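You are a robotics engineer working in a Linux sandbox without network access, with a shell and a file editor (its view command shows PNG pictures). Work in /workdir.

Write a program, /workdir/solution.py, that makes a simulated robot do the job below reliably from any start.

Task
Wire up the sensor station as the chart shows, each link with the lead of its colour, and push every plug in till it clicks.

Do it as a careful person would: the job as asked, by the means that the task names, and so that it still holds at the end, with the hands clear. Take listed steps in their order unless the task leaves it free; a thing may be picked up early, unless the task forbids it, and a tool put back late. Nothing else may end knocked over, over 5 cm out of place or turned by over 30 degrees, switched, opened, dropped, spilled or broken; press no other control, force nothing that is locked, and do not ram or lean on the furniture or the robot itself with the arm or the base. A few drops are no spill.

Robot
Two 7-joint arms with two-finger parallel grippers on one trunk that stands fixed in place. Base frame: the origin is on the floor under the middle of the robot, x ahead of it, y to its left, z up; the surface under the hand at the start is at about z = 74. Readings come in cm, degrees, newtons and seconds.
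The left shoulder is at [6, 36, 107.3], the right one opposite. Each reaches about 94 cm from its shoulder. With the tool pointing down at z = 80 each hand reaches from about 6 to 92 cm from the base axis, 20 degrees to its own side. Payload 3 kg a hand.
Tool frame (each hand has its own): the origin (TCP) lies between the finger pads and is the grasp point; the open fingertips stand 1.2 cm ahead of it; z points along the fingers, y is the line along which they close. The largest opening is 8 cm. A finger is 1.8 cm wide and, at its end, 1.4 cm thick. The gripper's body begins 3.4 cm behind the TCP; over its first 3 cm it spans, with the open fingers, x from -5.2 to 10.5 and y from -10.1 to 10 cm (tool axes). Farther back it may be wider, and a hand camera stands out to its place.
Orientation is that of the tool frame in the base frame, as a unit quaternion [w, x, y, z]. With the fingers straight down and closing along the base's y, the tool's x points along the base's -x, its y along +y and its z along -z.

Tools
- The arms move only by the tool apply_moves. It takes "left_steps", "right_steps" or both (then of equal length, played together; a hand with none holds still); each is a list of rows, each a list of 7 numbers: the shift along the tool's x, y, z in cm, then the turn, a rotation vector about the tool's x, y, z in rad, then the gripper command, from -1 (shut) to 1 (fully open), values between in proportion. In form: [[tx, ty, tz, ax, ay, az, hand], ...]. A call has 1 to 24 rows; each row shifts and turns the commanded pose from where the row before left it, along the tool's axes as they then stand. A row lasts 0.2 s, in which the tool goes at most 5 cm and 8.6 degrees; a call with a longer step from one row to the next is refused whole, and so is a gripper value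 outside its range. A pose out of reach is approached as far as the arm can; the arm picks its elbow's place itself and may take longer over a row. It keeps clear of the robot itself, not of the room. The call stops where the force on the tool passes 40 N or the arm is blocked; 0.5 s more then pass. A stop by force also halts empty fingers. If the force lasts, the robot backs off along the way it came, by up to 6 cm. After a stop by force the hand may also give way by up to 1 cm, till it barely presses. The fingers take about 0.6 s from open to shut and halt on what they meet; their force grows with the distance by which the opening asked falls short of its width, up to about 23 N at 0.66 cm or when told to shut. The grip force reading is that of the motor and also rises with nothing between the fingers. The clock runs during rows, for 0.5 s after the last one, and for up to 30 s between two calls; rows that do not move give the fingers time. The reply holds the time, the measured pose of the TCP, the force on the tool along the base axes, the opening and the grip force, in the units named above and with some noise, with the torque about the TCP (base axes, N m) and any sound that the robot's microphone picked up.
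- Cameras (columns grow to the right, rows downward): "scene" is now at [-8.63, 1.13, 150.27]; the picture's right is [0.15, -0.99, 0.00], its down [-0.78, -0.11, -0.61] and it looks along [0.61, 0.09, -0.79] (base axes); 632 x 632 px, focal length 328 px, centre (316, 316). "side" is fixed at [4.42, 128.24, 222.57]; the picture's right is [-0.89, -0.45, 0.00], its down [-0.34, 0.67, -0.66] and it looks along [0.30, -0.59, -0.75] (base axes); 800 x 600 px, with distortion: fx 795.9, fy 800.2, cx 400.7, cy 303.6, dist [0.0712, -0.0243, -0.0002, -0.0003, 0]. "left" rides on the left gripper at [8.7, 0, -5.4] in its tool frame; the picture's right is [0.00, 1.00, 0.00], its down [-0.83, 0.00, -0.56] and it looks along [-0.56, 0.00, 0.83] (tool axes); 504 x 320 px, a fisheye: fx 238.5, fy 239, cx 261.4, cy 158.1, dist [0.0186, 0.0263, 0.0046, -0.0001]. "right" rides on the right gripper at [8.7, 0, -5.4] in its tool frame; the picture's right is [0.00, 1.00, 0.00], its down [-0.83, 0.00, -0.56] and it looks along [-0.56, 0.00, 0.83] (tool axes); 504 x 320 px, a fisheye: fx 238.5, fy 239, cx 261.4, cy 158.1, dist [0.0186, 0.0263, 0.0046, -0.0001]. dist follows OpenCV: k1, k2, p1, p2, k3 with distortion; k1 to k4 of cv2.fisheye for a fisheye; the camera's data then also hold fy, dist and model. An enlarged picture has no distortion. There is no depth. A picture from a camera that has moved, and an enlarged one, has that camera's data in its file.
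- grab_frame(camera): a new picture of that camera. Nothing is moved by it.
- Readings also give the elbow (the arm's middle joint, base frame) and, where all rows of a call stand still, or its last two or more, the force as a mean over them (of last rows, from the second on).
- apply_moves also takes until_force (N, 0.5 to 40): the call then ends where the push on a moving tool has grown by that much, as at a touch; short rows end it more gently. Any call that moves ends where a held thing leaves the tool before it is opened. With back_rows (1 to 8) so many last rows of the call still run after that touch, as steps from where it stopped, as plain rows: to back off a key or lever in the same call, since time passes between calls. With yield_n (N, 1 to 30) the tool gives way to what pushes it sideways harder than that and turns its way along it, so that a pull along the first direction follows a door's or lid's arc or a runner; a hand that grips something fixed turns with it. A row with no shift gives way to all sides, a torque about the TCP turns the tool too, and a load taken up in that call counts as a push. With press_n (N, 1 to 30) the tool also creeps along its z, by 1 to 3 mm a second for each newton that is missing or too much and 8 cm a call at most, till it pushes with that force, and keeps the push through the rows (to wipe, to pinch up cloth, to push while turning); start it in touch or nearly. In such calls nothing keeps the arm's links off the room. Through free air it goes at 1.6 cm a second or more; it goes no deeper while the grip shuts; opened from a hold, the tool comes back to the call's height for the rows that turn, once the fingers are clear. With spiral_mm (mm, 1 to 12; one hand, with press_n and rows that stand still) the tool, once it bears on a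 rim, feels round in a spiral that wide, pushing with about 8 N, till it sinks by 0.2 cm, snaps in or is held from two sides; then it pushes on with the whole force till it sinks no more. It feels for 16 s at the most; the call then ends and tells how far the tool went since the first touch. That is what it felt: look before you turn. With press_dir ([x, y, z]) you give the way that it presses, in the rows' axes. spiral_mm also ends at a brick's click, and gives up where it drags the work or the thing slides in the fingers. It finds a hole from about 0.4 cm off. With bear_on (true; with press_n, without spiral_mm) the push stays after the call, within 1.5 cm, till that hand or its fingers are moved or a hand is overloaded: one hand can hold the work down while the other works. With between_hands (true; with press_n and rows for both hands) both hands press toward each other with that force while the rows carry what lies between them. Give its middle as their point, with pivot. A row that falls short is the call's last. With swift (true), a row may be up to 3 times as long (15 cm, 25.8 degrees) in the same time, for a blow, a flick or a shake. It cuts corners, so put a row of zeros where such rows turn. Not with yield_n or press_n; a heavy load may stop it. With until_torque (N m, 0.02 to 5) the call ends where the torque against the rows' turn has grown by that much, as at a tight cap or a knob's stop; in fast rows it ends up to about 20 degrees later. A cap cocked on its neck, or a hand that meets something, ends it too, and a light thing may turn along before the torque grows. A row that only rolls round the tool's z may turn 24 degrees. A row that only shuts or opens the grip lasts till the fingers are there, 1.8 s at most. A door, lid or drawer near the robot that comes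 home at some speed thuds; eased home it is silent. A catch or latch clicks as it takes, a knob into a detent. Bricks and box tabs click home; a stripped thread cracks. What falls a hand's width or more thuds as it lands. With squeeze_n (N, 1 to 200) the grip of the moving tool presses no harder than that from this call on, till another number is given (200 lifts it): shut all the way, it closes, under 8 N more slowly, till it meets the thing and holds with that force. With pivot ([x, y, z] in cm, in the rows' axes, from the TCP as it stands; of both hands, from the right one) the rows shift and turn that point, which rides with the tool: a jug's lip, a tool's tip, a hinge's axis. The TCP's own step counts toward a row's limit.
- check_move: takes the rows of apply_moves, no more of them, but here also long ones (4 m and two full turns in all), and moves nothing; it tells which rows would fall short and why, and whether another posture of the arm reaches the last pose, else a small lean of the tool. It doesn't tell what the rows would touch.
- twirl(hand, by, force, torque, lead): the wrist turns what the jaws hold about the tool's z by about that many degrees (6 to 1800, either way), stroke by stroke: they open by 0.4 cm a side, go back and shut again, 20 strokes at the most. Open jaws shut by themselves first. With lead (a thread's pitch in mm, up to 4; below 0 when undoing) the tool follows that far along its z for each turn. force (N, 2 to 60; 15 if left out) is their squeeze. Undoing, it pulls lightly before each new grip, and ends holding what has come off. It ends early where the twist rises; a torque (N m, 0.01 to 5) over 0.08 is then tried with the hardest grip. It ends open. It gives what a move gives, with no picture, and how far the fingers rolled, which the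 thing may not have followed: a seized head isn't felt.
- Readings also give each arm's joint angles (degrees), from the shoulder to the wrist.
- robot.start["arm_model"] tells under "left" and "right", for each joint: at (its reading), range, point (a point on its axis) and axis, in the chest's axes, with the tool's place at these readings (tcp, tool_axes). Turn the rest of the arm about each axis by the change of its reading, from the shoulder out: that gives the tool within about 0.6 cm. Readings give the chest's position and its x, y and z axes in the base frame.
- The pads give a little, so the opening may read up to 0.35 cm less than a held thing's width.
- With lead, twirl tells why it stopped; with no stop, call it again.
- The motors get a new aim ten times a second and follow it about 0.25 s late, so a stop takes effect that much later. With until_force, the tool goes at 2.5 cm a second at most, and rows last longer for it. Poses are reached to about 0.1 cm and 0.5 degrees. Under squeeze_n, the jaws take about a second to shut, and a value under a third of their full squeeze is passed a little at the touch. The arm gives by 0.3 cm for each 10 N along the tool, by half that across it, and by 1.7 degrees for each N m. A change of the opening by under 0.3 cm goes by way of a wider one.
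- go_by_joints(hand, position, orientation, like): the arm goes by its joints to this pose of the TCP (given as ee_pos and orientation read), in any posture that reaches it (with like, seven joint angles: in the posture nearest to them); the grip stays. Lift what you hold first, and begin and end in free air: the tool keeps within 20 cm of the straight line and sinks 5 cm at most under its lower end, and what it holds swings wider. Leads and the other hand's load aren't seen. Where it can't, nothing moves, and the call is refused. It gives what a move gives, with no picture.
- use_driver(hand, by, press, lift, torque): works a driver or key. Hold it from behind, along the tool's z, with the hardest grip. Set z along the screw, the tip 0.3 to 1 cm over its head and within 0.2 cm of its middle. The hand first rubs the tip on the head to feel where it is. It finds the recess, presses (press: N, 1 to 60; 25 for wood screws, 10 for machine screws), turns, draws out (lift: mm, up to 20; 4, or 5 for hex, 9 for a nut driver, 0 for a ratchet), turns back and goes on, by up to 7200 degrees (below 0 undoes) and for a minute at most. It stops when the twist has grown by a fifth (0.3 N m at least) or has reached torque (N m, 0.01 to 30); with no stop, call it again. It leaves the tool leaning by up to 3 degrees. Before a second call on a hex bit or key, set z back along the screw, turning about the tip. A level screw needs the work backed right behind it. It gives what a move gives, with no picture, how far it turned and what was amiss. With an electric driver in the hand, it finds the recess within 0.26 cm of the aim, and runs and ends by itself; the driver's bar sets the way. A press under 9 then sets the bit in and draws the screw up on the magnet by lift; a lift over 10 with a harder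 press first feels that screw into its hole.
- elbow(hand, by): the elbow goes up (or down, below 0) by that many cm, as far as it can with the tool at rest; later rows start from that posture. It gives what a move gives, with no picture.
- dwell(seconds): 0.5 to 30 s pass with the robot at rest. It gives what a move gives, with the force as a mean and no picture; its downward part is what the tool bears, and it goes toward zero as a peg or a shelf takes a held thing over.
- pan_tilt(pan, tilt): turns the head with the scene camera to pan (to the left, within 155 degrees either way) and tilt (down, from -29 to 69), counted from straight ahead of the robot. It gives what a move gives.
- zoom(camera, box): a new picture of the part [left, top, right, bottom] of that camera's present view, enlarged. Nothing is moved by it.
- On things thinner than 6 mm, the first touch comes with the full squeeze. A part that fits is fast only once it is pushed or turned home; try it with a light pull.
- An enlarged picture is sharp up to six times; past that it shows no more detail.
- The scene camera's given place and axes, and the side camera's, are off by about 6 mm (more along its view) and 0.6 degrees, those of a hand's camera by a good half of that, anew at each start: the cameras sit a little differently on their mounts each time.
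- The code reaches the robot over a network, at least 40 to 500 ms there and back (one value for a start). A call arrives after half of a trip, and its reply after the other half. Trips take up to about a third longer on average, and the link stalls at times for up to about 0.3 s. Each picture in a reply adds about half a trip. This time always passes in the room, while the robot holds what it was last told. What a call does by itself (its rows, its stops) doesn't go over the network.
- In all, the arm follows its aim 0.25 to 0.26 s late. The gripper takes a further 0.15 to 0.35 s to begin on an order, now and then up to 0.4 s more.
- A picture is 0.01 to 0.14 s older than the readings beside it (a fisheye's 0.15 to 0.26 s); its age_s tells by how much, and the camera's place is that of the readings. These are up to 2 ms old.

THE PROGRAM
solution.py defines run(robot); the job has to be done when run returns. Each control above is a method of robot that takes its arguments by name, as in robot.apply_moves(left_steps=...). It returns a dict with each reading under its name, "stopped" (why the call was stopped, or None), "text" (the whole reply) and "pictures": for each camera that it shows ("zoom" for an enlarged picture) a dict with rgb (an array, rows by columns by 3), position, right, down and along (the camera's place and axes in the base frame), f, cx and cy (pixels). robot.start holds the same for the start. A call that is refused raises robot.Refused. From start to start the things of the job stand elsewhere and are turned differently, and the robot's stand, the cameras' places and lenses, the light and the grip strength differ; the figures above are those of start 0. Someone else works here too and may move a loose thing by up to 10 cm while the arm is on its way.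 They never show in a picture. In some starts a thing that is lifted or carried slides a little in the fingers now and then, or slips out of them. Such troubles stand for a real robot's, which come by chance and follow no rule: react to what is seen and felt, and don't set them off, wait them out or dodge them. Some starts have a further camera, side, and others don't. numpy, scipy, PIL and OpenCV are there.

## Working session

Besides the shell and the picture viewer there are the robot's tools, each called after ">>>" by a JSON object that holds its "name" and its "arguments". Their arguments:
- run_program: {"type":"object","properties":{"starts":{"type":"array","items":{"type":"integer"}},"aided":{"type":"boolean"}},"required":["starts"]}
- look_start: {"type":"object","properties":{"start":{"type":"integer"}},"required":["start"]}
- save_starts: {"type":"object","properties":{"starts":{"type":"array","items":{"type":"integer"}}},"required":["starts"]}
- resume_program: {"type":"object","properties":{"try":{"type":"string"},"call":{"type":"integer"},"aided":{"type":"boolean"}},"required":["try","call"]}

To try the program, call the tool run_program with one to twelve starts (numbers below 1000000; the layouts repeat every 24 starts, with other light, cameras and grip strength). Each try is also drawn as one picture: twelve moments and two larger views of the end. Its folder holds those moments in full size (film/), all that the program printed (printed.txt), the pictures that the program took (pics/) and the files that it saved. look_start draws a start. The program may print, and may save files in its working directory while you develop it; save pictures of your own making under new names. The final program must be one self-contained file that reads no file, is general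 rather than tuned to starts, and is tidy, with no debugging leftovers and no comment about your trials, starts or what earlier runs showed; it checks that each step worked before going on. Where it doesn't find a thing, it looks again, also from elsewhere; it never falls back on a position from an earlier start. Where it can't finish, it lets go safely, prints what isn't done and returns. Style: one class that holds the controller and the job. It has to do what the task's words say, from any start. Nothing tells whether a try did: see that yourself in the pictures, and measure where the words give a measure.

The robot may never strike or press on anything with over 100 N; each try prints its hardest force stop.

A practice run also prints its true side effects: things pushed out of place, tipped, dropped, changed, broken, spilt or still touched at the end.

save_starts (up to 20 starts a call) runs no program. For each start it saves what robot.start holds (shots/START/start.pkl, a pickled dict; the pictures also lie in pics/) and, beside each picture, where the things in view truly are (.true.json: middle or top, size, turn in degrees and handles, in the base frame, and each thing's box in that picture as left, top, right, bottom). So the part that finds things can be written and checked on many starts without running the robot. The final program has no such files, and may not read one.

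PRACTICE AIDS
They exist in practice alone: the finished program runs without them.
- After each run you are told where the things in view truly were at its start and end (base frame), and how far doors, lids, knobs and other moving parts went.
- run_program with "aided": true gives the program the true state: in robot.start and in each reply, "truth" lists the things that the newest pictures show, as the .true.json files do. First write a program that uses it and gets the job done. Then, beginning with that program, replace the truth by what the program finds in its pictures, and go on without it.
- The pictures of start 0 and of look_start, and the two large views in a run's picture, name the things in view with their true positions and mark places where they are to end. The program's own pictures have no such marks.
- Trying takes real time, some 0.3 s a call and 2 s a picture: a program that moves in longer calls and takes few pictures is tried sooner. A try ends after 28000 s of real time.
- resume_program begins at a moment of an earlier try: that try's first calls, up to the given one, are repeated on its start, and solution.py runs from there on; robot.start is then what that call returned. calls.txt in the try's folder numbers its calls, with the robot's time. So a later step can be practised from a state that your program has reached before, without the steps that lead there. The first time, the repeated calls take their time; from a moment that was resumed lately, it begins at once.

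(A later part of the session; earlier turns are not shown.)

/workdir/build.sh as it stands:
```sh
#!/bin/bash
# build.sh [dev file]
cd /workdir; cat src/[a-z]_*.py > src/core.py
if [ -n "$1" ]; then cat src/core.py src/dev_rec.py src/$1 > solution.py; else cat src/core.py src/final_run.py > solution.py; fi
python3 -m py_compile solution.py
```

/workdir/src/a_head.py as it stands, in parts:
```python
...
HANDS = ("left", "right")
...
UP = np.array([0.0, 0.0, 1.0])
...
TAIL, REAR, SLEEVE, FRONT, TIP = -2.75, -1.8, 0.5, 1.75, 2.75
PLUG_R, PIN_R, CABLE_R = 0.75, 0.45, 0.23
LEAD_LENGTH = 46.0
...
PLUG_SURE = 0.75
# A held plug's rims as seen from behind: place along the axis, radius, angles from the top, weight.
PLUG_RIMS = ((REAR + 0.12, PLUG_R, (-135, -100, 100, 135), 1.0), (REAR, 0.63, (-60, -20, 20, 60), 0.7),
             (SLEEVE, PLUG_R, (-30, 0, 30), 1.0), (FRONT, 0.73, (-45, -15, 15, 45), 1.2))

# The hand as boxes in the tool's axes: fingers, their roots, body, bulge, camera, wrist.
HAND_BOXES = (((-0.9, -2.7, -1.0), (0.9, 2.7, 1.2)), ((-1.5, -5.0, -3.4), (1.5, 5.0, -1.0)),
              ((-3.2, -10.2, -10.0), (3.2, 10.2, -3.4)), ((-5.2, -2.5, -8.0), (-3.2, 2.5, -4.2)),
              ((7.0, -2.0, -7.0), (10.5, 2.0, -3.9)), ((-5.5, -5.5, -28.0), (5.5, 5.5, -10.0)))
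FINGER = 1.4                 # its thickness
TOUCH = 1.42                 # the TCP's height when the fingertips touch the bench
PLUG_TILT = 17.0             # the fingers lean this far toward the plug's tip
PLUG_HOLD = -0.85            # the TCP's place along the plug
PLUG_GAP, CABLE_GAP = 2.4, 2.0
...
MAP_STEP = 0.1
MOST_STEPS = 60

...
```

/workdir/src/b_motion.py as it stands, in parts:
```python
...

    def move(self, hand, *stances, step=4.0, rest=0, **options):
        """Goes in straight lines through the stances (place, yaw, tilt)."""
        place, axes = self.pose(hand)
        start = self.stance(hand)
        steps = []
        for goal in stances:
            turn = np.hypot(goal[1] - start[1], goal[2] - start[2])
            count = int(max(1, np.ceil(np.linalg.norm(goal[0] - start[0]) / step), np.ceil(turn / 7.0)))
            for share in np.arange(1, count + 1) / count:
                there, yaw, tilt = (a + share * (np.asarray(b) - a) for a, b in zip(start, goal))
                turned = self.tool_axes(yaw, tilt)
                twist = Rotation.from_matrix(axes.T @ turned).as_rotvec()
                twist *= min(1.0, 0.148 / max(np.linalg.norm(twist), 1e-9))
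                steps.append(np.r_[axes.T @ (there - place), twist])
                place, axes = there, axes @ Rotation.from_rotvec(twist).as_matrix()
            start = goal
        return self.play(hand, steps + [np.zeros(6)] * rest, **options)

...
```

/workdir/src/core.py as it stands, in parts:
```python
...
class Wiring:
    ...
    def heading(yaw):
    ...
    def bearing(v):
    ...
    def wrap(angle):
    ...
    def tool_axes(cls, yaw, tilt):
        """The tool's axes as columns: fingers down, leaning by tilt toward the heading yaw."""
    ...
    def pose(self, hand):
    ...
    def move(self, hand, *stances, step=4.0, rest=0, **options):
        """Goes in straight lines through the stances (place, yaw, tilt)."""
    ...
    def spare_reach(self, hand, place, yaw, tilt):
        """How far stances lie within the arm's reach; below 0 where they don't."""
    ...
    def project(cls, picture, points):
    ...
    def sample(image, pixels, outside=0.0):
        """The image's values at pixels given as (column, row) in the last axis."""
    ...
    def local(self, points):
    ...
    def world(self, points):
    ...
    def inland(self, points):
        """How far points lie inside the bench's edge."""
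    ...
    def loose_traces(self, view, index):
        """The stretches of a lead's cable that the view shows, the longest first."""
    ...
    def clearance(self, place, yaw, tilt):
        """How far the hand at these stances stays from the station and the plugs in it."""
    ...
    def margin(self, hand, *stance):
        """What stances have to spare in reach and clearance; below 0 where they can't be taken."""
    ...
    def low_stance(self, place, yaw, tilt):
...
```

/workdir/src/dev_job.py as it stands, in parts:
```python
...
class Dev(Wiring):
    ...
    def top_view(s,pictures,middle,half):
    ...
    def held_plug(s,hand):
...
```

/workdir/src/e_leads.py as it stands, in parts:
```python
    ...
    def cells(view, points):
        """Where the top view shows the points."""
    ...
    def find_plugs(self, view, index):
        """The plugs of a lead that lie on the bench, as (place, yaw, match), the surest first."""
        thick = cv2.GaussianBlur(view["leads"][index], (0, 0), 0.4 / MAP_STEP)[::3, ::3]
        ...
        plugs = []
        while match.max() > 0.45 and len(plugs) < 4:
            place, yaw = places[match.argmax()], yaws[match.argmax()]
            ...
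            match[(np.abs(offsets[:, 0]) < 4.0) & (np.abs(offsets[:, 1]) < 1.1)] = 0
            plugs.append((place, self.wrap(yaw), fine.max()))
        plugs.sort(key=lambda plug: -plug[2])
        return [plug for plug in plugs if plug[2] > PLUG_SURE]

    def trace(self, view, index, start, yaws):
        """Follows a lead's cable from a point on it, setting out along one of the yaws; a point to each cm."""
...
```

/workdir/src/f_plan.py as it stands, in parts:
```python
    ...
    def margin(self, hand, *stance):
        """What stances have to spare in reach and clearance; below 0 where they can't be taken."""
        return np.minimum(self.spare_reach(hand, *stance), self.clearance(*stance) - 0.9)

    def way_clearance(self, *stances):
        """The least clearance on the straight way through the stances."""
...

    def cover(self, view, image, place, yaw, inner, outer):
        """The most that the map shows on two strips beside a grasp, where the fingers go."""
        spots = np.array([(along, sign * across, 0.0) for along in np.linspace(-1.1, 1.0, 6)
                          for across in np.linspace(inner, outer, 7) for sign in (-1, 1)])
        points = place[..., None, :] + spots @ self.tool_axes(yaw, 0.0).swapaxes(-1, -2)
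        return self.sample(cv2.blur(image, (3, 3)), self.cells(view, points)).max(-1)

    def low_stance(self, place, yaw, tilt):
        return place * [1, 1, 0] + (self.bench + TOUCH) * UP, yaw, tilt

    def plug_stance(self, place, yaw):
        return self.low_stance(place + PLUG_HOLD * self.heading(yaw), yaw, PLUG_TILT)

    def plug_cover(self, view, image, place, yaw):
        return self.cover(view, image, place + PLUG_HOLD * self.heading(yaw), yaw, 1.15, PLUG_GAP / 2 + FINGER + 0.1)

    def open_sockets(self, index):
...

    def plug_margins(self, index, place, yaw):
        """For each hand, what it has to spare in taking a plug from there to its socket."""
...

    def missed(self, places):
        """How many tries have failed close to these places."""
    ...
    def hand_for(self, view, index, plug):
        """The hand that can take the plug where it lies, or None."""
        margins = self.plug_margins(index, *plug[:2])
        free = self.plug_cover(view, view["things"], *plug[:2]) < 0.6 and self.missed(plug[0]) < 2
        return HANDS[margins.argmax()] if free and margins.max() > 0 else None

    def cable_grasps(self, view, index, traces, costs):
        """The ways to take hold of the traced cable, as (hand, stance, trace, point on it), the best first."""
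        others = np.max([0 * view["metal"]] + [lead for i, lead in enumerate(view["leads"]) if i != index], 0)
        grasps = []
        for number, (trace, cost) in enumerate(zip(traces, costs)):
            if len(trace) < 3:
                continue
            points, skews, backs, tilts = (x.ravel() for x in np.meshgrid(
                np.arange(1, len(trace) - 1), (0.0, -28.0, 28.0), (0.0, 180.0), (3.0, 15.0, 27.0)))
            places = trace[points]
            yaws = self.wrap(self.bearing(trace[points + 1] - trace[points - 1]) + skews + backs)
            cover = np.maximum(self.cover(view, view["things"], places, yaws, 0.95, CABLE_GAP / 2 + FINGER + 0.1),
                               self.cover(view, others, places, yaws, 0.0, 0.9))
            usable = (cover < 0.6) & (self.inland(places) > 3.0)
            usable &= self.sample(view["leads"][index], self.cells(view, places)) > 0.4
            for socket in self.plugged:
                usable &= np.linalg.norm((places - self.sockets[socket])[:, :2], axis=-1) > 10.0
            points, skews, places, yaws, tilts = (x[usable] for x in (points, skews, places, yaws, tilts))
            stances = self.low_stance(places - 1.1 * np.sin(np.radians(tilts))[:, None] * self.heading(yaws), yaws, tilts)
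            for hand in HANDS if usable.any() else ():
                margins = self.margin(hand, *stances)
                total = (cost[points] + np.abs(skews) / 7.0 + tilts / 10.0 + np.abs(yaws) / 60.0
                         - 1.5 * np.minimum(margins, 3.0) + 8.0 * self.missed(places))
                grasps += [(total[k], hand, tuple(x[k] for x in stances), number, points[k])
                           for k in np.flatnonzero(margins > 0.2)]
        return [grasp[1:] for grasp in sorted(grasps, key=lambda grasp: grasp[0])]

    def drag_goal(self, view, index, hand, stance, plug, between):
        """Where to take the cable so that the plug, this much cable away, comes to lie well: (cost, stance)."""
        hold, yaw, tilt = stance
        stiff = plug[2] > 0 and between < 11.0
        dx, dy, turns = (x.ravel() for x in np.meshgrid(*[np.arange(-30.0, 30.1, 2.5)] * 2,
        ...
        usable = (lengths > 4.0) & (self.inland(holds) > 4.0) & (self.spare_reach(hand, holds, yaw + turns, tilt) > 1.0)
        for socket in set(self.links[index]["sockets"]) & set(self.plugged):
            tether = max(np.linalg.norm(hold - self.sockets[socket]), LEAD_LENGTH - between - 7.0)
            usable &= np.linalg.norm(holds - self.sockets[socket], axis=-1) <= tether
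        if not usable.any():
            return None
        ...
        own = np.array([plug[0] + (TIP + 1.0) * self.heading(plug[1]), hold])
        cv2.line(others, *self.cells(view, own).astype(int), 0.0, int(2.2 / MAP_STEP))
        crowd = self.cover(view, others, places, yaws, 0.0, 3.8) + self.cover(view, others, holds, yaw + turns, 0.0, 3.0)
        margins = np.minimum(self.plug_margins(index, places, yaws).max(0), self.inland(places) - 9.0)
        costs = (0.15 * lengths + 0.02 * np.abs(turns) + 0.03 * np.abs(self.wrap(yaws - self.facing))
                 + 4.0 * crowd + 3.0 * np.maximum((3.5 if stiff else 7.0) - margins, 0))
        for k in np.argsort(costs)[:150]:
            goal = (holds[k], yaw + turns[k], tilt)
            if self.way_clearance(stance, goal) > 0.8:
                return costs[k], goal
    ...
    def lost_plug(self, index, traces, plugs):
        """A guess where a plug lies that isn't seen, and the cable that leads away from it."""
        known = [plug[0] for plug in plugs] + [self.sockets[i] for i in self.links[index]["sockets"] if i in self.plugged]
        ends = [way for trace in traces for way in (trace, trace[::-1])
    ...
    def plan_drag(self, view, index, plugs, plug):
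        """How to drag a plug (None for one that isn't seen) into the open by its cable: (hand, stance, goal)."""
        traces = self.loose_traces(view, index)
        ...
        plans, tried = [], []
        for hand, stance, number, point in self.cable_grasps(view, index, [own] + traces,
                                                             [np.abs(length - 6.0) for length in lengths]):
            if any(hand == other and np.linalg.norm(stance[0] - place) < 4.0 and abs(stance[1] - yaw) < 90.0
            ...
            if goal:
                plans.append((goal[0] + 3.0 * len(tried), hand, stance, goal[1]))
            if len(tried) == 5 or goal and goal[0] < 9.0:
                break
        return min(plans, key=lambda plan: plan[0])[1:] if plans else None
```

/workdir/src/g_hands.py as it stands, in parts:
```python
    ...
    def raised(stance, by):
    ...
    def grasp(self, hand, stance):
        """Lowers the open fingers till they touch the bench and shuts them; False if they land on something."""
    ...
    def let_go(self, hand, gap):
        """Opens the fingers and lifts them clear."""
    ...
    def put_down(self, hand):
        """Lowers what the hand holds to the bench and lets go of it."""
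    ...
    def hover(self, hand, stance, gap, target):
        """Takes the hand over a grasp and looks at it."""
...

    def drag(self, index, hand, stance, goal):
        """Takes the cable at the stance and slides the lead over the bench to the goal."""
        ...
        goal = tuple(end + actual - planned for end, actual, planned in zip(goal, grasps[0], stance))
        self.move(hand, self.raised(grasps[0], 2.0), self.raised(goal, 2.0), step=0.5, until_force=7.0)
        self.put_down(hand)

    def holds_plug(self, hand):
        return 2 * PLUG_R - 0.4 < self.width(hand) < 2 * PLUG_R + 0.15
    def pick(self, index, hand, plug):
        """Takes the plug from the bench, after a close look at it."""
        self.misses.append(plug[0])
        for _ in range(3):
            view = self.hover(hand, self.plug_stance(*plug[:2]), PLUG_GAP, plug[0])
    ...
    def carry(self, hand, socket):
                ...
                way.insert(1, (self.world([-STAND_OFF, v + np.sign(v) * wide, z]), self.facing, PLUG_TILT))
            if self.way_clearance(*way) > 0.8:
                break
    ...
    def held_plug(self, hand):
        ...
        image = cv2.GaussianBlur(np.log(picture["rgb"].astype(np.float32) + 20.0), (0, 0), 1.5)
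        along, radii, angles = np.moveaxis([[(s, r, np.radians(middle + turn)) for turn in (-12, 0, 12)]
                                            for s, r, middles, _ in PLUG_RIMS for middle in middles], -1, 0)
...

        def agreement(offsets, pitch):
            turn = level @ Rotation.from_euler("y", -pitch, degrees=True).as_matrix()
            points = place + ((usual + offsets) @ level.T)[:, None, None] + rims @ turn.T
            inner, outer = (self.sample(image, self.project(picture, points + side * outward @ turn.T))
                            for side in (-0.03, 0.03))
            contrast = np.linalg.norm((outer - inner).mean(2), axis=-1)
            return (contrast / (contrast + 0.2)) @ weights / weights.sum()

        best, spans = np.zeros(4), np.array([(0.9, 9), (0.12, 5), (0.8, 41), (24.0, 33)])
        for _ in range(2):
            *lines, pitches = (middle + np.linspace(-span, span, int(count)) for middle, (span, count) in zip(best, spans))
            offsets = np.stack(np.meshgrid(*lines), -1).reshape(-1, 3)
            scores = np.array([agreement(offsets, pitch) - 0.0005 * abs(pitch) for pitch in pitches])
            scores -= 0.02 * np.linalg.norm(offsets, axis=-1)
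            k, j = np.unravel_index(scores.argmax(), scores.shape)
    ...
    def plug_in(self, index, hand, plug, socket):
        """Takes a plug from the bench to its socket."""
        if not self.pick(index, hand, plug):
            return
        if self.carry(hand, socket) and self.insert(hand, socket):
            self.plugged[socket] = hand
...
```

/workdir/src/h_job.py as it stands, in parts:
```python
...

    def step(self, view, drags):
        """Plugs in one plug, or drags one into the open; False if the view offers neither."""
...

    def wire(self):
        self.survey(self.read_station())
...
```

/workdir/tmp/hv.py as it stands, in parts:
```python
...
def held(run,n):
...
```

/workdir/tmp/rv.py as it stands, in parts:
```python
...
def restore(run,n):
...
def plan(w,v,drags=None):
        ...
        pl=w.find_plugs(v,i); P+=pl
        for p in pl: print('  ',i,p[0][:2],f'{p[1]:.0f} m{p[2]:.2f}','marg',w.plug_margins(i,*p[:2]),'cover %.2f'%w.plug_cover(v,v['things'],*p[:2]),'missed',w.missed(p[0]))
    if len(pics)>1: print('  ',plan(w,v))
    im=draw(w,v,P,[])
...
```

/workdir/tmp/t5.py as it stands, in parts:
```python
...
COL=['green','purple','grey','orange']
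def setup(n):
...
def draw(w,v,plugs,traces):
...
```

View /workdir/tmp/a.png

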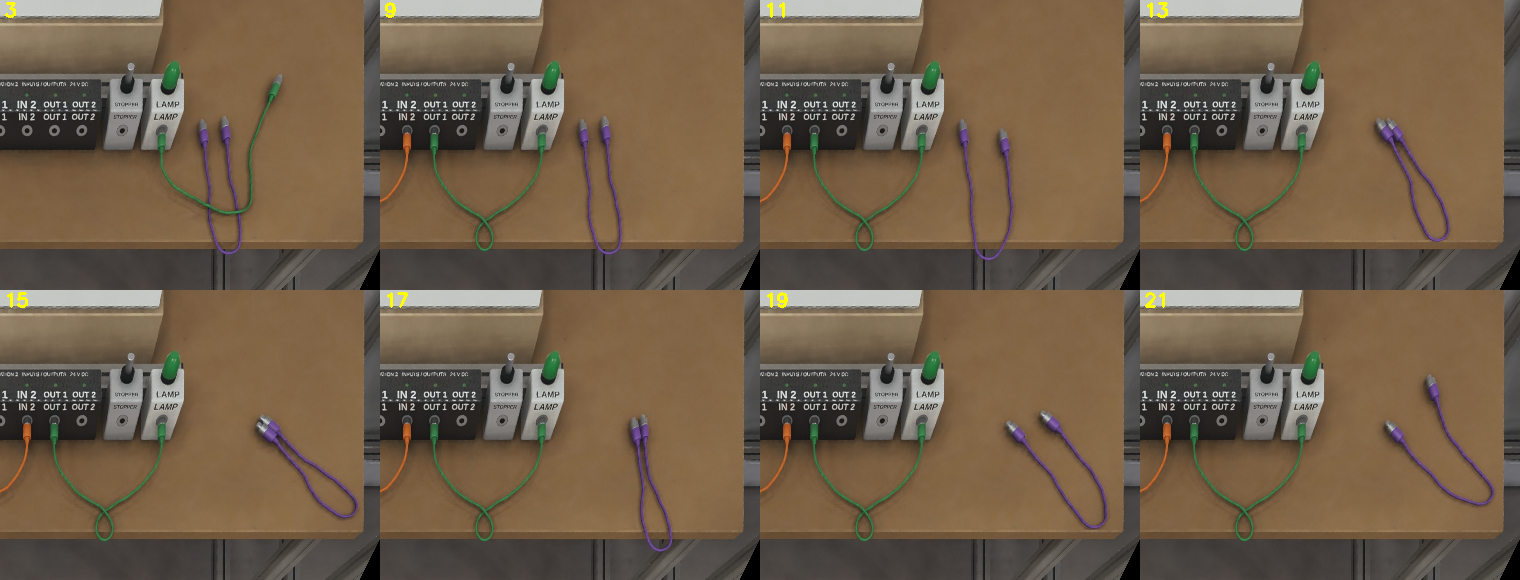

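View /workdir/tmp/b.png

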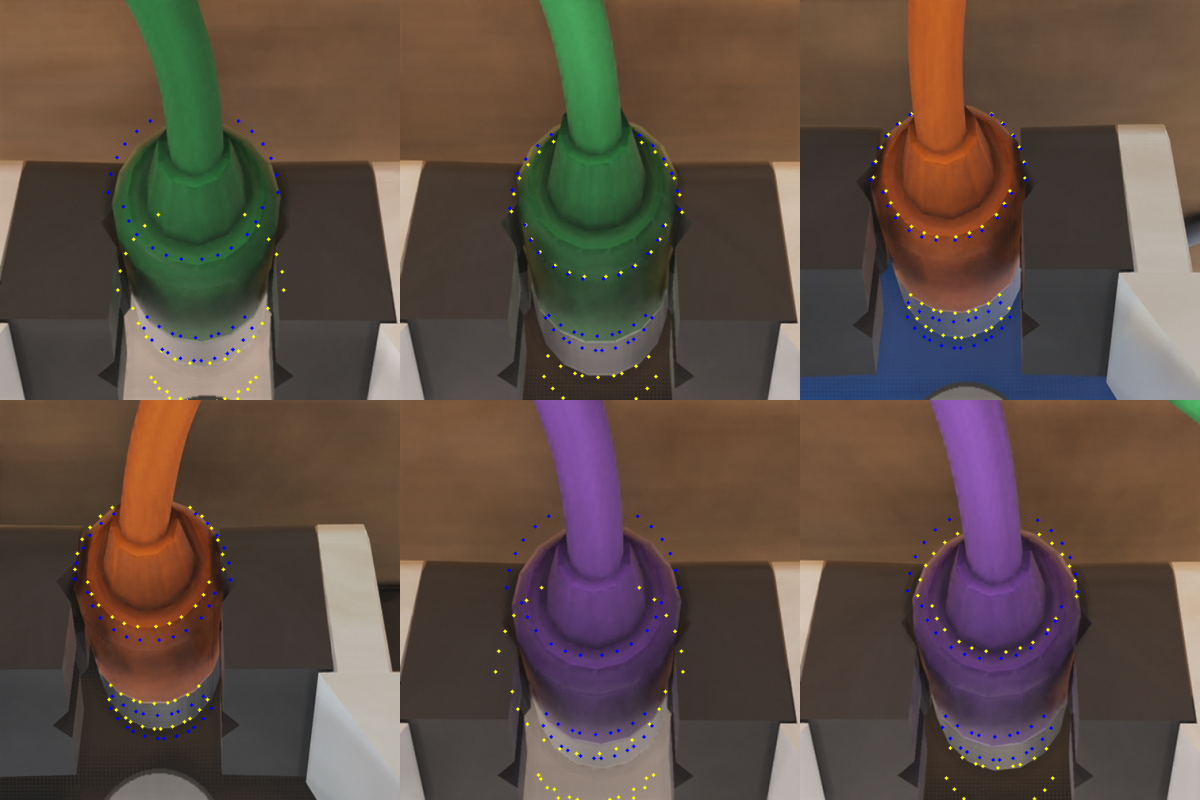

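```bash
cd /workdir; python3 - <<'E'
p='/workdir/src/a_head.py'; s=open(p).read()
a=s.index("# A held plug's rims"); b=s.index('# The hand as boxes')
s=s[:a]+'''# A held plug's rims as seen from behind: place along the axis, radius, angles from the top, weight.
PLUG_RIMS = ((-1.55, 0.73, (-145, -135, -125, -115), 0.5), (-1.55, 0.73, (115, 125, 135, 145), 0.5),
             (-1.75, 0.52, range(-70, 71, 20), 0.4), (SLEEVE, 0.74, range(-40, 41, 10), 0.5),
             (FRONT, 0.72, range(-50, 51, 10), 1.0))

'''+s[b:]
open(p,'w').write(s)
p='/workdir/src/g_hands.py'; s=open(p).read()
a=s.index("        along, radii, angles"); b=s.index("        best, spans = np.zeros(4)")
s=s[:a]+'''
        def agreement(offsets, pitch):
            turn = level @ Rotation.from_euler("y", -pitch, degrees=True).as_matrix()
            middles = place + (usual + offsets) @ level.T
            total = 1.0
            for along, radius, angles, weight in PLUG_RIMS:
                outward = np.array([(0.0, np.sin(a), np.cos(a)) for a in np.radians(angles)]) @ turn.T
                inner, outer = (self.sample(image, self.project(picture, middles[:, None] + along * turn[:, 0] + r * outward))
                                for r in (radius - 0.035, radius + 0.035))
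                contrast = np.linalg.norm(outer - inner, axis=-1)
                total *= (0.15 + np.mean(contrast / (contrast + 0.25), -1)) ** weight
            return total

'''+s[b:]
s=s.replace("agreement(offsets, pitch) - 0.0005 * abs(pitch)","agreement(offsets, pitch) * (1 - 0.004 * abs(pitch))").replace("scores -= 0.02 * np.linalg.norm(offsets, axis=-1)","scores *= 1 - 0.15 * np.linalg.norm(offsets, axis=-1)")
open(p,'w').write(s)

p='/workdir/src/e_leads.py'; s=open(p).read()
s=s.replace('''            plugs.append((place, self.wrap(yaw), fine.max()))
        plugs.sort(key=lambda plug: -plug[2])
        return [plug for plug in plugs if plug[2] > PLUG_SURE]
''','''            plugs.append((place, self.wrap(yaw), fine.max()))
        plugs.sort(key=lambda plug: -plug[2])
        return [plug for k, plug in enumerate(plugs) if plug[2] > PLUG_SURE
                and all(np.linalg.norm(plug[0] - surer[0]) > 1.2 for surer in plugs[:k])]
''').replace("len(plugs) < 4","len(plugs) < 6")
open(p,'w').write(s)

p='/workdir/src/f_plan.py'; s=open(p).read()
a=s.index("    def cover("); b=s.index("    def low_stance")
s=s[:a]+'''    def cover(self, view, image, place, yaw, inner, outer):
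        """The most that the map shows on two strips beside a grasp, where the fingers go."""
        axes = self.tool_axes(yaw, 0.0)
        across = np.linspace(inner + 0 * yaw, outer, 7, axis=-1)
        strips = place[..., None, :] + np.concatenate([across, -across], -1)[..., None] * axes[..., None, :, 1]
        points = strips[..., None, :] + np.linspace(-1.1, 1.0, 6)[:, None] * axes[..., None, None, :, 0]
        return self.sample(cv2.blur(image, (3, 3)), self.cells(view, points)).max((-2, -1))

    def girth(self, view, place, yaw, radius):
        """Half the width that a rod of this radius has in the top view, with its blur."""
        sight = view["eye"] - place
        slant = np.sum(sight * self.heading(yaw + 90.0), -1) / sight[..., 2]
        return np.hypot(1.0, slant) * (radius + 0.25 + 0.0025 * np.linalg.norm(sight, axis=-1))

'''+s[b:]
s=s.replace('''    def plug_cover(self, view, image, place, yaw):
        return self.cover(view, image, place + PLUG_HOLD * self.heading(yaw), yaw, 1.15, PLUG_GAP / 2 + FINGER + 0.1)
''','''    def plug_cover(self, view, place, yaw):
        return self.cover(view, view["things"], place + PLUG_HOLD * self.heading(yaw), yaw,
                          self.girth(view, place, yaw, PLUG_R + 0.1), PLUG_GAP / 2 + FINGER + 0.1)
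''').replace('self.plug_cover(view, view["things"], *plug[:2])','self.plug_cover(view, *plug[:2])')
s=s.replace('''            cover = np.maximum(self.cover(view, view["things"], places, yaws, 0.95, CABLE_GAP / 2 + FINGER + 0.1),
''','''            inner = np.maximum(self.girth(view, places, yaws, CABLE_R) + np.abs(skews) / 50.0, 0.9)
            cover = np.maximum(self.cover(view, view["things"], places, yaws, inner, CABLE_GAP / 2 + FINGER + 0.1),
''')
s=s.replace('''            for socket in self.plugged:
                usable &= np.linalg.norm((places - self.sockets[socket])[:, :2], axis=-1) > 10.0
''','''            for socket in self.anchors(index):
                usable &= np.linalg.norm((places - socket)[:, :2], axis=-1) > 10.0
''')
s=s.replace('''        for socket in set(self.links[index]["sockets"]) & set(self.plugged):
            tether = max(np.linalg.norm(hold - self.sockets[socket]), LEAD_LENGTH - between - 7.0)
            usable &= np.linalg.norm(holds - self.sockets[socket], axis=-1) <= tether
''','''        for socket in self.anchors(index):
            tether = max(np.linalg.norm(hold - socket), LEAD_LENGTH - between - 7.0)
            usable &= np.linalg.norm(holds - socket, axis=-1) <= tether
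''')
s=s.replace('''[plug[0] for plug in plugs] + [self.sockets[i] for i in self.links[index]["sockets"] if i in self.plugged]''','''[plug[0] for plug in plugs] + self.anchors(index)''')
s=s.replace('''    def plug_margins(''','''    def anchors(self, index):
        """The places of the sockets that already hold the lead."""
        return [self.sockets[i] for i in self.links[index]["sockets"] if i in self.plugged]

    def plug_margins(''')
s=s.replace('''        crowd = self.cover(view, others, places, yaws, 0.0, 3.8) + self.cover(view, others, holds, yaw + turns, 0.0, 3.0)
''','''        crowd = (self.cover(view, others, places, yaws, 0.0, 4.0) + self.cover(view, others, holds, yaw + turns, 0.0, 3.0)
                 + 0.5 * self.cover(view, others, (places + plug[0]) / 2, yaws, 0.0, 2.5))
''').replace("int(2.2 / MAP_STEP)","int(2.8 / MAP_STEP)").replace("(3.5 if stiff else 7.0)","(4.5 if stiff else 7.0)").replace("np.abs(length - 6.0)","np.abs(length - 4.0)")
s=s.replace("its cable: (hand, stance, goal)","its cable: (cost, hand, stance, goal)").replace("min(plans, key=lambda plan: plan[0])[1:] if plans else None","min(plans, key=lambda plan: plan[0], default=None)")
s=s.replace("plans.append((goal[0] + 3.0 * len(tried), hand, stance, goal[1]))","plans.append((goal[0] + 3.0 * len(tried) + 0.2 * lengths[number][point], hand, stance, goal[1]))")
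open(p,'w').write(s)

p='/workdir/src/g_hands.py'; s=open(p).read()
s=s.replace('self.plug_cover(view, view["things"], *plug[:2])','self.plug_cover(view, *plug[:2])')
s=s.replace("self.raised(grasps[0], 2.0), self.raised(goal, 2.0)","self.raised(grasps[0], 3.0), self.raised(goal, 3.0)")
s=s.replace('''        self.misses.append(plug[0])
        for _ in range(3):''','''        for _ in range(3):''').replace('''        if not self.pick(index, hand, plug):
            return
''','''        if not self.pick(index, hand, plug):
            return self.misses.append(plug[0])
''')
open(p,'w').write(s)
p='/workdir/src/h_job.py'; s=open(p).read()
a=s.index("    def step("); b=s.index("    def wire(")
s=s[:a]+'''    def may_snag(self, plug):
        """Whether a plug (None for one that isn't seen) could catch on the station when its partner is carried off."""
        if plug is None:
            return True
        u, v, _ = self.local(plug[0])
        return u > 9.0 and abs(v) < self.solids[2, 1, 1] + 7.0

    def step(self, view, drags):
        """Plugs in one plug, or drags one into the open; False if the view offers neither."""
        leads = []
        for index in range(len(self.links)):
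            count = len(self.open_sockets(index))
            plugs = self.find_plugs(view, index)[:count] if count else []
            hands = [self.hand_for(view, index, plug) for plug in plugs]
            ready = [(hand, plug) for hand, plug in zip(hands, plugs) if hand]
            awkward = [plug for hand, plug in zip(hands, plugs) if not hand] + [None] * (count - len(plugs))
            if count:
                leads.append(((count + drags[index] // 4, len(awkward)), index, plugs, ready, awkward))
        for _, index, plugs, ready, awkward in sorted(leads, key=lambda lead: lead[0]):
            if ready:
                awkward = [plug for plug in awkward if self.may_snag(plug) and drags[index] < 4]
            plans = [plan for plan in (self.plan_drag(view, index, plugs, plug) for plug in awkward) if plan]
            if plans:
                drags[index] += 1
                self.drag(index, *min(plans, key=lambda plan: plan[0])[1:])
                return True
            if ready:
                hand, plug, socket = min(((*way, socket) for way in ready for socket in self.open_sockets(index)),
                                         key=lambda way: abs((way[1][0] - self.sockets[way[2]]) @ self.across))
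                self.plug_in(index, hand, plug, socket)
                return True
        return False

'''+s[b:]
open(p,'w').write(s)
E
sed -i "s/w.plug_cover(v,v\['things'\],\*p\[:2\])/w.plug_cover(v,*p[:2])/" tmp/rv.py
cat >> tmp/io_.py <<'E'
def F(x):
    if isinstance(x,(tuple,list)): return '('+' '.join(F(a) for a in x)+')'
    if isinstance(x,np.ndarray) and x.ndim: return '['+' '.join(f'{a:.1f}' for a in x.ravel())+']'
    if isinstance(x,(float,np.floating,np.ndarray)): return f'{float(x):.2f}'
    return str(x)
E
sed -i "s/print('  ',plan(w,v))/print('  ',F(plan(w,v)))/" tmp/rv.py
./build.sh dev_job.py; python3 tmp/rv.py 012 9 13 19 $(ls runs/012_start1/view*.pkl | tail -1 | grep -o 'view[0-9]*' | tr -d view) | cut -c1-200 | grep -v '^   2 \[9'
cat > tmp/hs.py <<'E'
import sys; sys.path[:0]=['src','tmp']
from hv import *
E=[]
for r in sys.argv[1:]:
  for run in sorted(glob.glob(f'runs/{r}*')):
    for f in sorted(glob.glob(run+'/held*.pkl')):
        n=int(f[-6:-4]); w,p,d=held(run,n); hand=d['hand']; tr=d['truth']
        m,pitch,sc=w.held_plug(hand); pl,ax=w.pose(hand); lv=w.tool_axes(0.,PLUG_TILT)
        s=''
        if tr:
            t=lv@ax.T@(tr['centre']-pl); e=lv@m-t; s=f"true {t} {tr['tilt']} err {e}"; E.append(np.r_[e,pitch-(tr['tilt']-90)])
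        print(run[5:],n,hand[0],tr and tr['name'][:4],lv@m,pitch,round(sc,2),s)
if E: print('mean',np.mean(E,0),'sd',np.std(E,0))
E
python3 tmp/hs.py 012
```

```text
view 9 call 113 [0, 3, 4, 7]
   1 [ 72.29 -36.68] 8 m0.98 marg [-17.07  -0.56] cover 0.13 missed 0
   1 [ 71.63 -32.3 ] 8 m0.98 marg [-13.37  -3.05] cover 0.12 missed 0
   (((drag (1 right ([63.6 -37.9 75.4] 7.81 3.00) ([61.1 -42.9 75.4] 7.81 3.00)))) 1.70)
view 13 call 145 [0, 3, 4, 7]
   1 [ 72.33 -40.38] 34 m0.86 marg [-22.67   4.2 ] cover 1.00 missed 0
   1 [ 72.42 -42.79] 32 m0.83 marg [-24.51   6.5 ] cover 1.00 missed 0
   (((drag (1 right ([63.0 -49.7 75.4] 40.49 3.00) ([68.0 -59.7 75.4] 40.49 3.00)))) 2.80)
view 19 call 194 [0, 3, 4, 7]
   1 [ 72.21 -49.67] 46 m0.99 marg [-31.49  12.95] cover 0.11 missed 0
   1 [ 70.05 -42.85] 42 m0.99 marg [-24.24   7.39] cover 0.09 missed 0
   (((plug (1 right ([70.1 -42.8 74.8] 41.60 0.99) 1))) 0.40)
view 89 call 744 [0, 1, 2, 3, 4, 7]
   (() 1.50)
012_start1 1 r gree [ 1.38  0.   -0.97] -3.0 0.47 true [ 0.79 -0.01 -0.75] 90 err [ 0.6   0.01 -0.21]
012_start1 2 r gree [ 1.44 -0.   -0.84] 5.5 0.59 true [ 0.91 -0.02 -0.74] 94 err [ 0.53  0.02 -0.1 ]
012_start1 3 l oran [ 1.38 -0.06 -0.85] 1.0 0.49 true [ 1.1  -0.05 -0.7 ] 89 err [ 0.28 -0.01 -0.14]
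012_start1 4 l oran [ 1.08 -0.03 -0.87] 0.0 0.54 true [ 1.16 -0.01 -0.79] 90 err [-0.08 -0.02 -0.08]
012_start1 5 r purp [ 1.22  0.   -0.88] -4.0 0.42 true [ 0.73 -0.03 -0.75] 90 err [ 0.49  0.03 -0.13]
012_start1 6 r purp [ 1.3  -0.03 -0.75] 1.0 0.53 true [ 0.8  -0.06 -0.74] 90 err [ 0.5   0.03 -0.01]
mean [ 0.39  0.01 -0.11 -0.42] sd [0.23 0.02 0.06 2.28]
```

```bash
cd /workdir; cat > tmp/d1.py <<'E'
import sys; sys.path[:0]=['src','tmp']
from rv import *
w,v,pics,d=restore('runs/012_start1',89)
tr=w.loose_traces(v,2); print([len(t) for t in tr]); t=tr[0]
for i in range(1,len(t)-1):
    b=w.bearing(t[i+1]-t[i-1]); best=[]
    for sk in (0,-28,28,-45,45):
      for back in (0,180):
        for tilt in (3.,15.,27.):
            y=w.wrap(b+sk+back); st=w.low_stance(t[i]-1.1*np.sin(np.radians(tilt))*w.heading(y),y,tilt)
            best.append((float(w.margin('left',*st)),sk,round(y),tilt,float(w.clearance(*st)),float(w.spare_reach('left',*st)),float(w.cover(v,v['things'],t[i],y,0.9+abs(sk)/60,2.5))))
    if t[i][0]<78: print(t[i][:2],F(max(best)),F(max(x for x in best if abs(x[1])<30)))
print(w.solids)
E
python3 tmp/d1.py
```

```text
[31, 7]
[77.34 32.14] (-0.49 45 -137 15.00 0.41 1.59 0.61) (-1.60 28 -154 15.00 -0.67 -1.60 0.10)
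[76.34 32.14] (-0.19 45 -131 27.00 0.71 0.34 0.66) (-1.57 28 -148 15.00 -0.67 -0.47 0.15)
[75.35 32.  ] (-0.49 45 -127 27.00 0.41 1.87 0.41) (-1.20 28 -144 27.00 -0.30 -0.25 0.07)
[74.36 31.86] (-0.76 45 -129 27.00 0.14 2.58 0.14) (-1.20 28 -146 27.00 -0.30 -0.42 0.07)
[73.37 31.79] (-1.10 -45 -39 27.00 -0.20 16.04 0.50) (-1.59 28 -146 27.00 -0.69 -0.41 0.08)
[72.38 31.65] (-0.83 -45 -33 27.00 0.07 17.38 0.89) (-1.98 28 -140 27.00 -1.08 0.67 0.09)
[71.42 31.38] (-0.90 45 -113 27.00 0.00 5.64 0.91) (-1.32 28 -130 27.00 -0.42 2.51 0.09)
[70.53 30.91] (0.11 45 -101 27.00 1.01 7.98 0.96) (-1.20 28 -118 27.00 -0.30 4.78 0.10)
[69.77 30.26] (0.66 45 -85 27.00 1.56 11.23 0.99) (-0.71 28 -102 27.00 0.19 7.89 0.28)
[69.27 29.4 ] (-0.14 28 -76 27.00 0.76 13.21 0.98) (-0.14 28 -76 27.00 0.76 13.21 0.98)
[69.3 28.4] (-0.97 0 -80 27.00 -0.07 12.58 0.48) (-0.97 0 -80 27.00 -0.07 12.58 0.48)
[[[  0.   -26.29  74.  ]
  [  6.4   26.25  82.  ]]

 [[  2.6  -24.69  74.  ]
  [  5.8   24.65  86.5 ]]

 [[  6.1  -27.49  74.  ]
  [ 10.6   27.45  80.2 ]]

 [[ 10.5  -27.19  74.  ]
  [ 14.    27.15  75.  ]]

 [[ 14.3  -22.69  74.  ]
  [ 37.    22.65  82.3 ]]

 [[ 15.5  -21.99  74.  ]
  [ 37.    21.95 109.  ]]]
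```

```bash
cd /workdir; python3 - <<'E'
p='/workdir/src/f_plan.py'; s=open(p).read()
a=s.index("    def cable_grasps("); b=s.index("    def drag_goal")
s=s[:a]+'''    def cable_grasps(self, view, index, traces, costs):
        """The ways to take hold of the traced cable, as (hand, stance, gap, trace, point on it), the best first."""
        others = np.max([0 * view["metal"]] + [lead for i, lead in enumerate(view["leads"]) if i != index], 0)
        grasps = []
        for number, (trace, cost) in enumerate(zip(traces, costs)):
            points, skews, backs, tilts = (x.ravel() for x in np.meshgrid(
                np.arange(1, len(trace) - 1), np.arange(-48.0, 49.0, 16.0), (0.0, 180.0), (3.0, 15.0, 28.0)))
            if not len(points):
                continue
            places = trace[points]
            yaws = self.wrap(self.bearing(trace[points + 1] - trace[points - 1]) + skews + backs)
            slant = np.radians(np.abs(skews))
            inner = 1.1 * np.tan(slant) + self.girth(view, places, yaws, CABLE_R + 0.1) / np.cos(slant)
            gaps = np.maximum(CABLE_GAP, 1.8 * np.tan(slant) + (2 * CABLE_R + 0.7) / np.cos(slant))
            cover = np.maximum(self.cover(view, view["things"], places, yaws, inner, gaps / 2 + FINGER + 0.1),
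                               self.cover(view, others, places, yaws, 0.0, inner))
            usable = (cover < 0.6) & (self.inland(places) > 3.0)
            usable &= self.sample(view["leads"][index], self.cells(view, places)) > 0.4
            for socket in self.anchors(index):
                usable &= np.linalg.norm((places - socket)[:, :2], axis=-1) > 10.0
            points, skews, places, yaws, tilts, gaps = (x[usable] for x in (points, skews, places, yaws, tilts, gaps))
            stances = self.low_stance(places - 0.012 * tilts[:, None] * self.heading(yaws), yaws, tilts)
            for hand in HANDS if usable.any() else ():
                margins = self.margin(hand, *stances)
                total = (cost[points] + (skews / 14.0) ** 2 + tilts / 10.0 + np.abs(yaws) / 60.0
                         - 2.0 * np.minimum(margins, 2.0) + 8.0 * self.missed(places))
                grasps += [(total[k], hand, tuple(x[k] for x in stances), gaps[k], number, points[k])
                           for k in np.flatnonzero(margins > 0)]
        return [grasp[1:] for grasp in sorted(grasps, key=lambda grasp: grasp[0])]

'''+s[b:]
s=s.replace("for hand, stance, number, point in self.cable_grasps(view, index, [own] + traces,\n                                                             [np.abs(length - 6.0)","XX")
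s=s.replace("for hand, stance, number, point in","for hand, stance, _, number, point in")
s=s.replace("self.clearance(*stance) - 0.9","self.clearance(*stance) - LEEWAY").replace("self.way_clearance(stance, goal) > 0.8","self.way_clearance(stance, goal) >= LEEWAY")
open(p,'w').write(s)
p='/workdir/src/a_head.py'; s=open(p).read()
s=s.replace("FINGER = 1.4 ","LEEWAY = 0.7                 # the least distance that it keeps from the station\nFINGER = 1.4 ")
open(p,'w').write(s)
p='/workdir/src/g_hands.py'; s=open(p).read()
a=s.index("    def drag("); b=s.index("    def holds_plug")
s=s[:a]+'''    def drag(self, index, hand, planned, goal):
        """Takes the cable near the planned stance and slides the lead over the bench to the goal."""
        self.misses.append(planned[0])
        view = self.hover(hand, planned, CABLE_GAP, planned[0] - (TOUCH - CABLE_R) * UP)
        traces = self.loose_traces(view, index)
        costs = [3.0 * np.linalg.norm((trace - planned[0])[:, :2], axis=-1) for trace in traces]
        for other, stance, gap, _, _ in self.cable_grasps(view, index, traces, costs):
            if other == hand and abs(stance[1] - planned[1]) < 40.0 and np.linalg.norm(stance[0] - planned[0]) < 3.5:
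                break
        else:
            return
        self.gap[hand] = gap
        if not self.grasp(hand, stance):
            return self.let_go(hand, gap)
        self.move(hand, self.raised(stance, 3.0), self.raised(goal, 3.0), step=0.5, until_force=7.0)
        self.put_down(hand)

'''+s[b:]
s=s.replace("self.way_clearance(*way) > 0.8","self.way_clearance(*way) >= LEEWAY")
open(p,'w').write(s)
E
./build.sh dev_job.py
cat > tmp/t7.py <<'E'
import sys; sys.path[:0]=['src','tmp']
from t5 import *
ims=[]
for n in map(int,sys.argv[1:]):
    w,pics=setup(n); v=w.top_view(pics,w.world([2,0,0]),(29.,68.)); P=[]; A=[]
    for i,c in enumerate(COL):
        plugs=w.find_plugs(v,i)[:2]; P+=plugs; hands=[w.hand_for(v,i,p) for p in plugs]
        awk=[p for h,p in zip(hands,plugs) if not h]+[None]*(2-len(plugs))
        if any(hands): awk=[p for p in awk if w.may_snag(p)]
        t=time.time(); plans=[w.plan_drag(v,i,plugs,p) for p in awk]
        if awk: print(n,c[:4],hands,[p and round(p[0]) for p in plans],round(time.time()-t,1),end=' | ')
        plans=[p for p in plans if p]
        if plans: A.append(min(plans,key=lambda p:p[0]))
    print()
    im=np.ascontiguousarray(draw(w,v,P,[])); H,W=im.shape[:2]
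    def px(q): c=w.cells(v,np.r_[q[:2],74.23]); return (int(W-1-c[1]),int(H-1-c[0]))
    for _,h,a,b in A:
        cv2.arrowedLine(im,px(a[0]),px(b[0]),(255,255,0),2)
        for s in (a,b): cv2.line(im,px(s[0]-3*w.heading(s[1]+90)),px(s[0]+3*w.heading(s[1]+90)),(0,0,255),3)
    ims.append(im)
cv2.imwrite('tmp/a.png',cv2.resize(np.vstack([np.hstack(ims[i:i+2]) for i in range(0,len(ims),2)]),None,fx=.42,fy=.42,interpolation=cv2.INTER_AREA))
E
python3 tmp/t7.py 1 3 7 10 14 15 17 21;  python3 tmp/rv.py 012 89 >/dev/null; python3 tmp/t7.py 1 3 7 10 14 15 17 21 > /dev/null
```

```text
1 purp [None, None] [11, 10] 1.9 | 1 grey [None, None] [14, 14] 2.1 | 
3 purp [None] [14, 21] 1.7 | 3 grey [None] [30, 37] 2.2 | 
7 purp [None] [15, 18] 1.4 | 7 grey [None] [9, 18] 2.9 | 
10 purp [None, None] [15, 8] 0.9 | 10 grey ['left'] [14] 1.6 | 
14 purp [] [46, 46] 1.4 | 14 grey [None] [12, 12] 2.9 | 
15 purp [None, None] [6, 8] 1.5 | 15 grey [None, None] [9, 6] 5.0 | 15 oran [None, None] [7, 13] 1.6 | 
17 purp [None, None] [6, 10] 2.0 | 
21 gree [None, None] [6, 8] 3.1 | 21 purp [None] [7, 16] 2.6 | 21 grey [None, None] [14, 10] 2.8 | 21 oran [None, None] [8, 15] 1.0 | 
```

View /workdir/tmp/a.png

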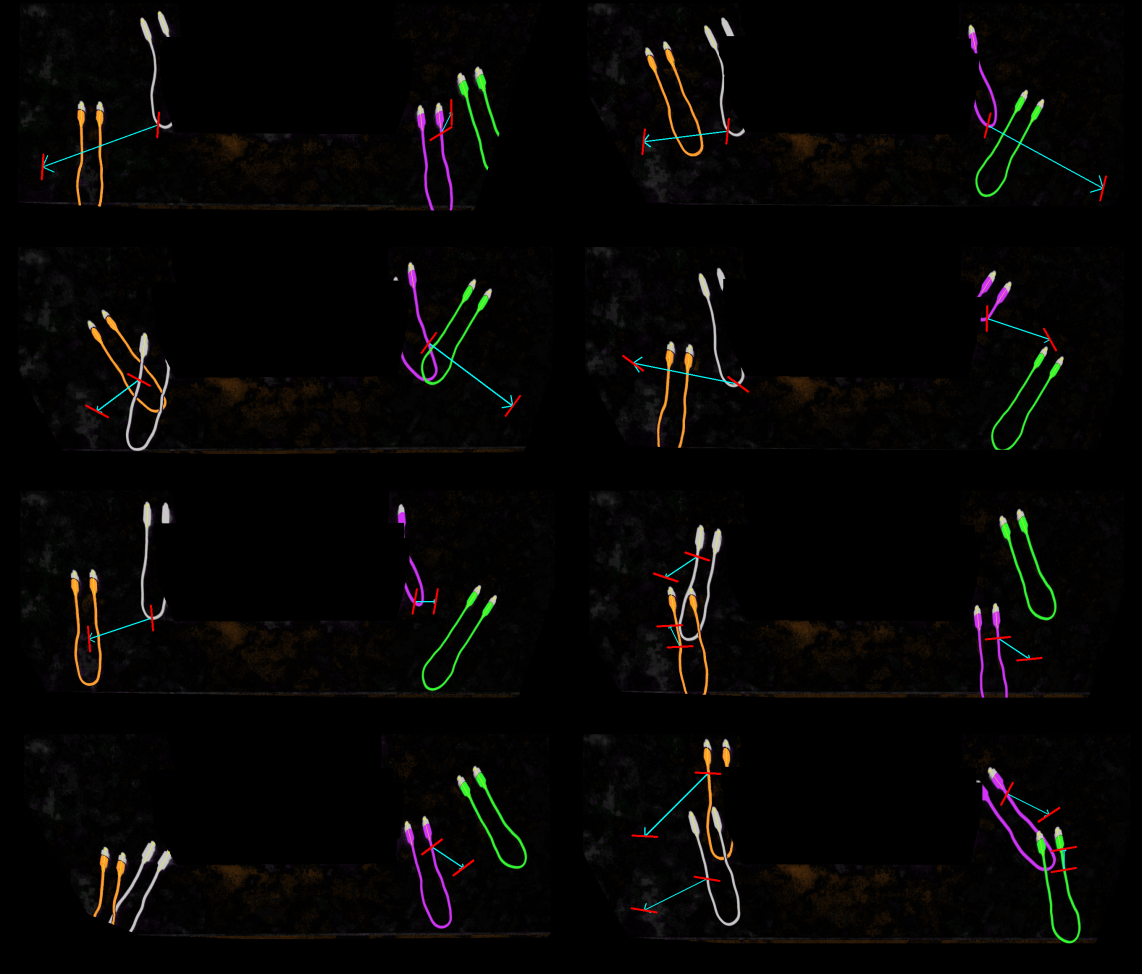

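```bash
cd /workdir; python3 - <<'E'
p='/workdir/src/f_plan.py'; s=open(p).read()
s=s.replace('''        margins = np.minimum(self.plug_margins(index, places, yaws).max(0), self.inland(places) - 9.0)
''','''        margins = np.min([self.plug_margins(index, places, yaws).max(0), self.inland(places) - 9.0,
                          self.outside(places) - 6.0], 0)
''').replace('''    def cover(''','''    def outside(self, places):
        """How far places lie before or beside the station."""
        local = self.local(places)
        return np.maximum(-local[..., 0], np.abs(local[..., 1]) - self.solids[2, 1, 1])

    def cover(''')
open(p,'w').write(s)
p='/workdir/src/h_job.py'; s=open(p).read()
s=s.replace('''        if plug is None:
            return True
        u, v, _ = self.local(plug[0])
        return u > 9.0 and abs(v) < self.solids[2, 1, 1] + 7.0
''','''        return plug is None or self.local(plug[0])[0] > 9.0 and self.outside(plug[0]) < 7.0
''')
open(p,'w').write(s)
p='/workdir/src/a_head.py'; s=open(p).read()
s=s.replace("MOST_STEPS = 60","MOST_STEPS = 22"); open(p,'w').write(s)
p='/workdir/src/b_motion.py'; s=open(p).read()
s=s.replace("def move(self, hand, *stances, step=4.0","def move(self, hand, *stances, step=4.8"); open(p,'w').write(s)
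E
./build.sh dev_job.py
```

```text
(no output)
```

>>> {"name": "run_program", "arguments": {"starts": [14,21], "aided": true}}

```text
start 14: the program ran to its end; ended at 512 s after 267 calls; force stops 0; side effects: none; picture: runs/013_start14/film.png
truly, at the start (base frame, cm): orange lead middle [63.0, 57.4, 74.3]; orange plug middle [76.5, 60.1, 74.7], turned 92.0 degrees; orange plug middle [76.7, 55.7, 74.7], turned 92.0 degrees; grey lead middle [78.9, 41.4, 74.3]; grey plug middle [92.6, 43.0, 74.7], turned 87.0 degrees; grey plug middle [92.3, 38.5, 74.7], turned 87.0 degrees; purple lead middle [78.9, -18.0, 76.0]; purple plug middle [91.3, -13.1, 74.7], turned 96.0 degrees; purple plug middle [91.8, -17.5, 74.7], turned 96.0 degrees; green lead middle [60.5, -29.1, 74.3]; green plug middle [73.1, -34.5, 74.7], turned 58.0 degrees; green plug middle [70.8, -38.2, 74.7], turned 58.0 degrees
truly, at the end (base frame, cm): orange lead middle [56.4, 22.9, 76.0]; orange plug middle [67.3, 12.6, 78.0], turned 90.0 degrees; orange plug middle [67.3, 33.0, 78.0], turned 90.0 degrees; grey lead middle [69.5, 57.3, 74.3]; grey plug middle [83.6, 56.4, 74.8], turned 71.0 degrees; grey plug middle [79.5, 46.5, 74.8], turned 52.0 degrees; purple lead middle [55.2, -2.2, 75.7]; purple plug middle [67.3, 2.2, 77.9], turned -91.0 degrees; purple plug middle [67.3, -5.5, 78.0], turned 90.0 degrees; green lead middle [56.7, -2.7, 75.8]; green plug middle [67.3, -13.0, 78.0], turned 89.0 degrees; green plug middle [67.3, 7.4, 78.0], turned 90.0 degrees
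EXC RuntimeError('no way to take hold of a lead')
plugged [0, 1, 2, 3, 4, 7] drags 5 picks 6 presses 6 t 511.1 real 889

start 21: the program ran to its end; ended at 697 s after 379 calls; force stops 0; side effects: none; picture: runs/013_start21/film.png
truly, at the start (base frame, cm): orange lead middle [79.7, 41.8, 74.3]; orange plug middle [93.2, 44.3, 74.7], turned 91.0 degrees; orange plug middle [93.2, 40.0, 74.7], turned 91.0 degrees; grey lead middle [64.2, 41.7, 74.4]; grey plug middle [76.8, 47.6, 74.7], turned 105.0 degrees; grey plug middle [77.9, 42.3, 74.8], turned 103.0 degrees; purple lead middle [75.4, -29.1, 74.3]; purple plug middle [84.7, -19.0, 74.7], turned 128.0 degrees; purple plug middle [87.4, -22.5, 74.7], turned 128.0 degrees; green lead middle [59.6, -37.8, 74.3]; green plug middle [72.4, -32.8, 74.8], turned 102.0 degrees; green plug middle [73.3, -37.1, 74.7], turned 102.0 degrees
truly, at the end (base frame, cm): orange lead middle [56.4, 22.6, 76.4]; orange plug middle [67.3, 12.6, 78.1], turned 90.0 degrees; orange plug middle [67.3, 33.0, 78.1], turned 91.0 degrees; grey lead middle [54.7, 20.6, 75.8]; grey plug middle [67.3, 25.5, 78.0], turned 90.0 degrees; grey plug middle [67.3, 17.8, 78.0], turned -84.0 degrees; purple lead middle [55.2, -4.4, 75.6]; purple plug middle [67.3, -5.5, 78.0], turned 90.0 degrees; purple plug middle [67.3, 2.2, 78.0], turned 90.0 degrees; green lead middle [56.8, -2.7, 76.3]; green plug middle [67.3, 7.4, 78.0], turned -90.0 degrees; green plug middle [67.3, -13.0, 78.0], turned 89.0 degrees
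plugged [0, 1, 2, 3, 4, 5, 6, 7] drags 11 picks 8 presses 9 t 696.6 real 1335
```

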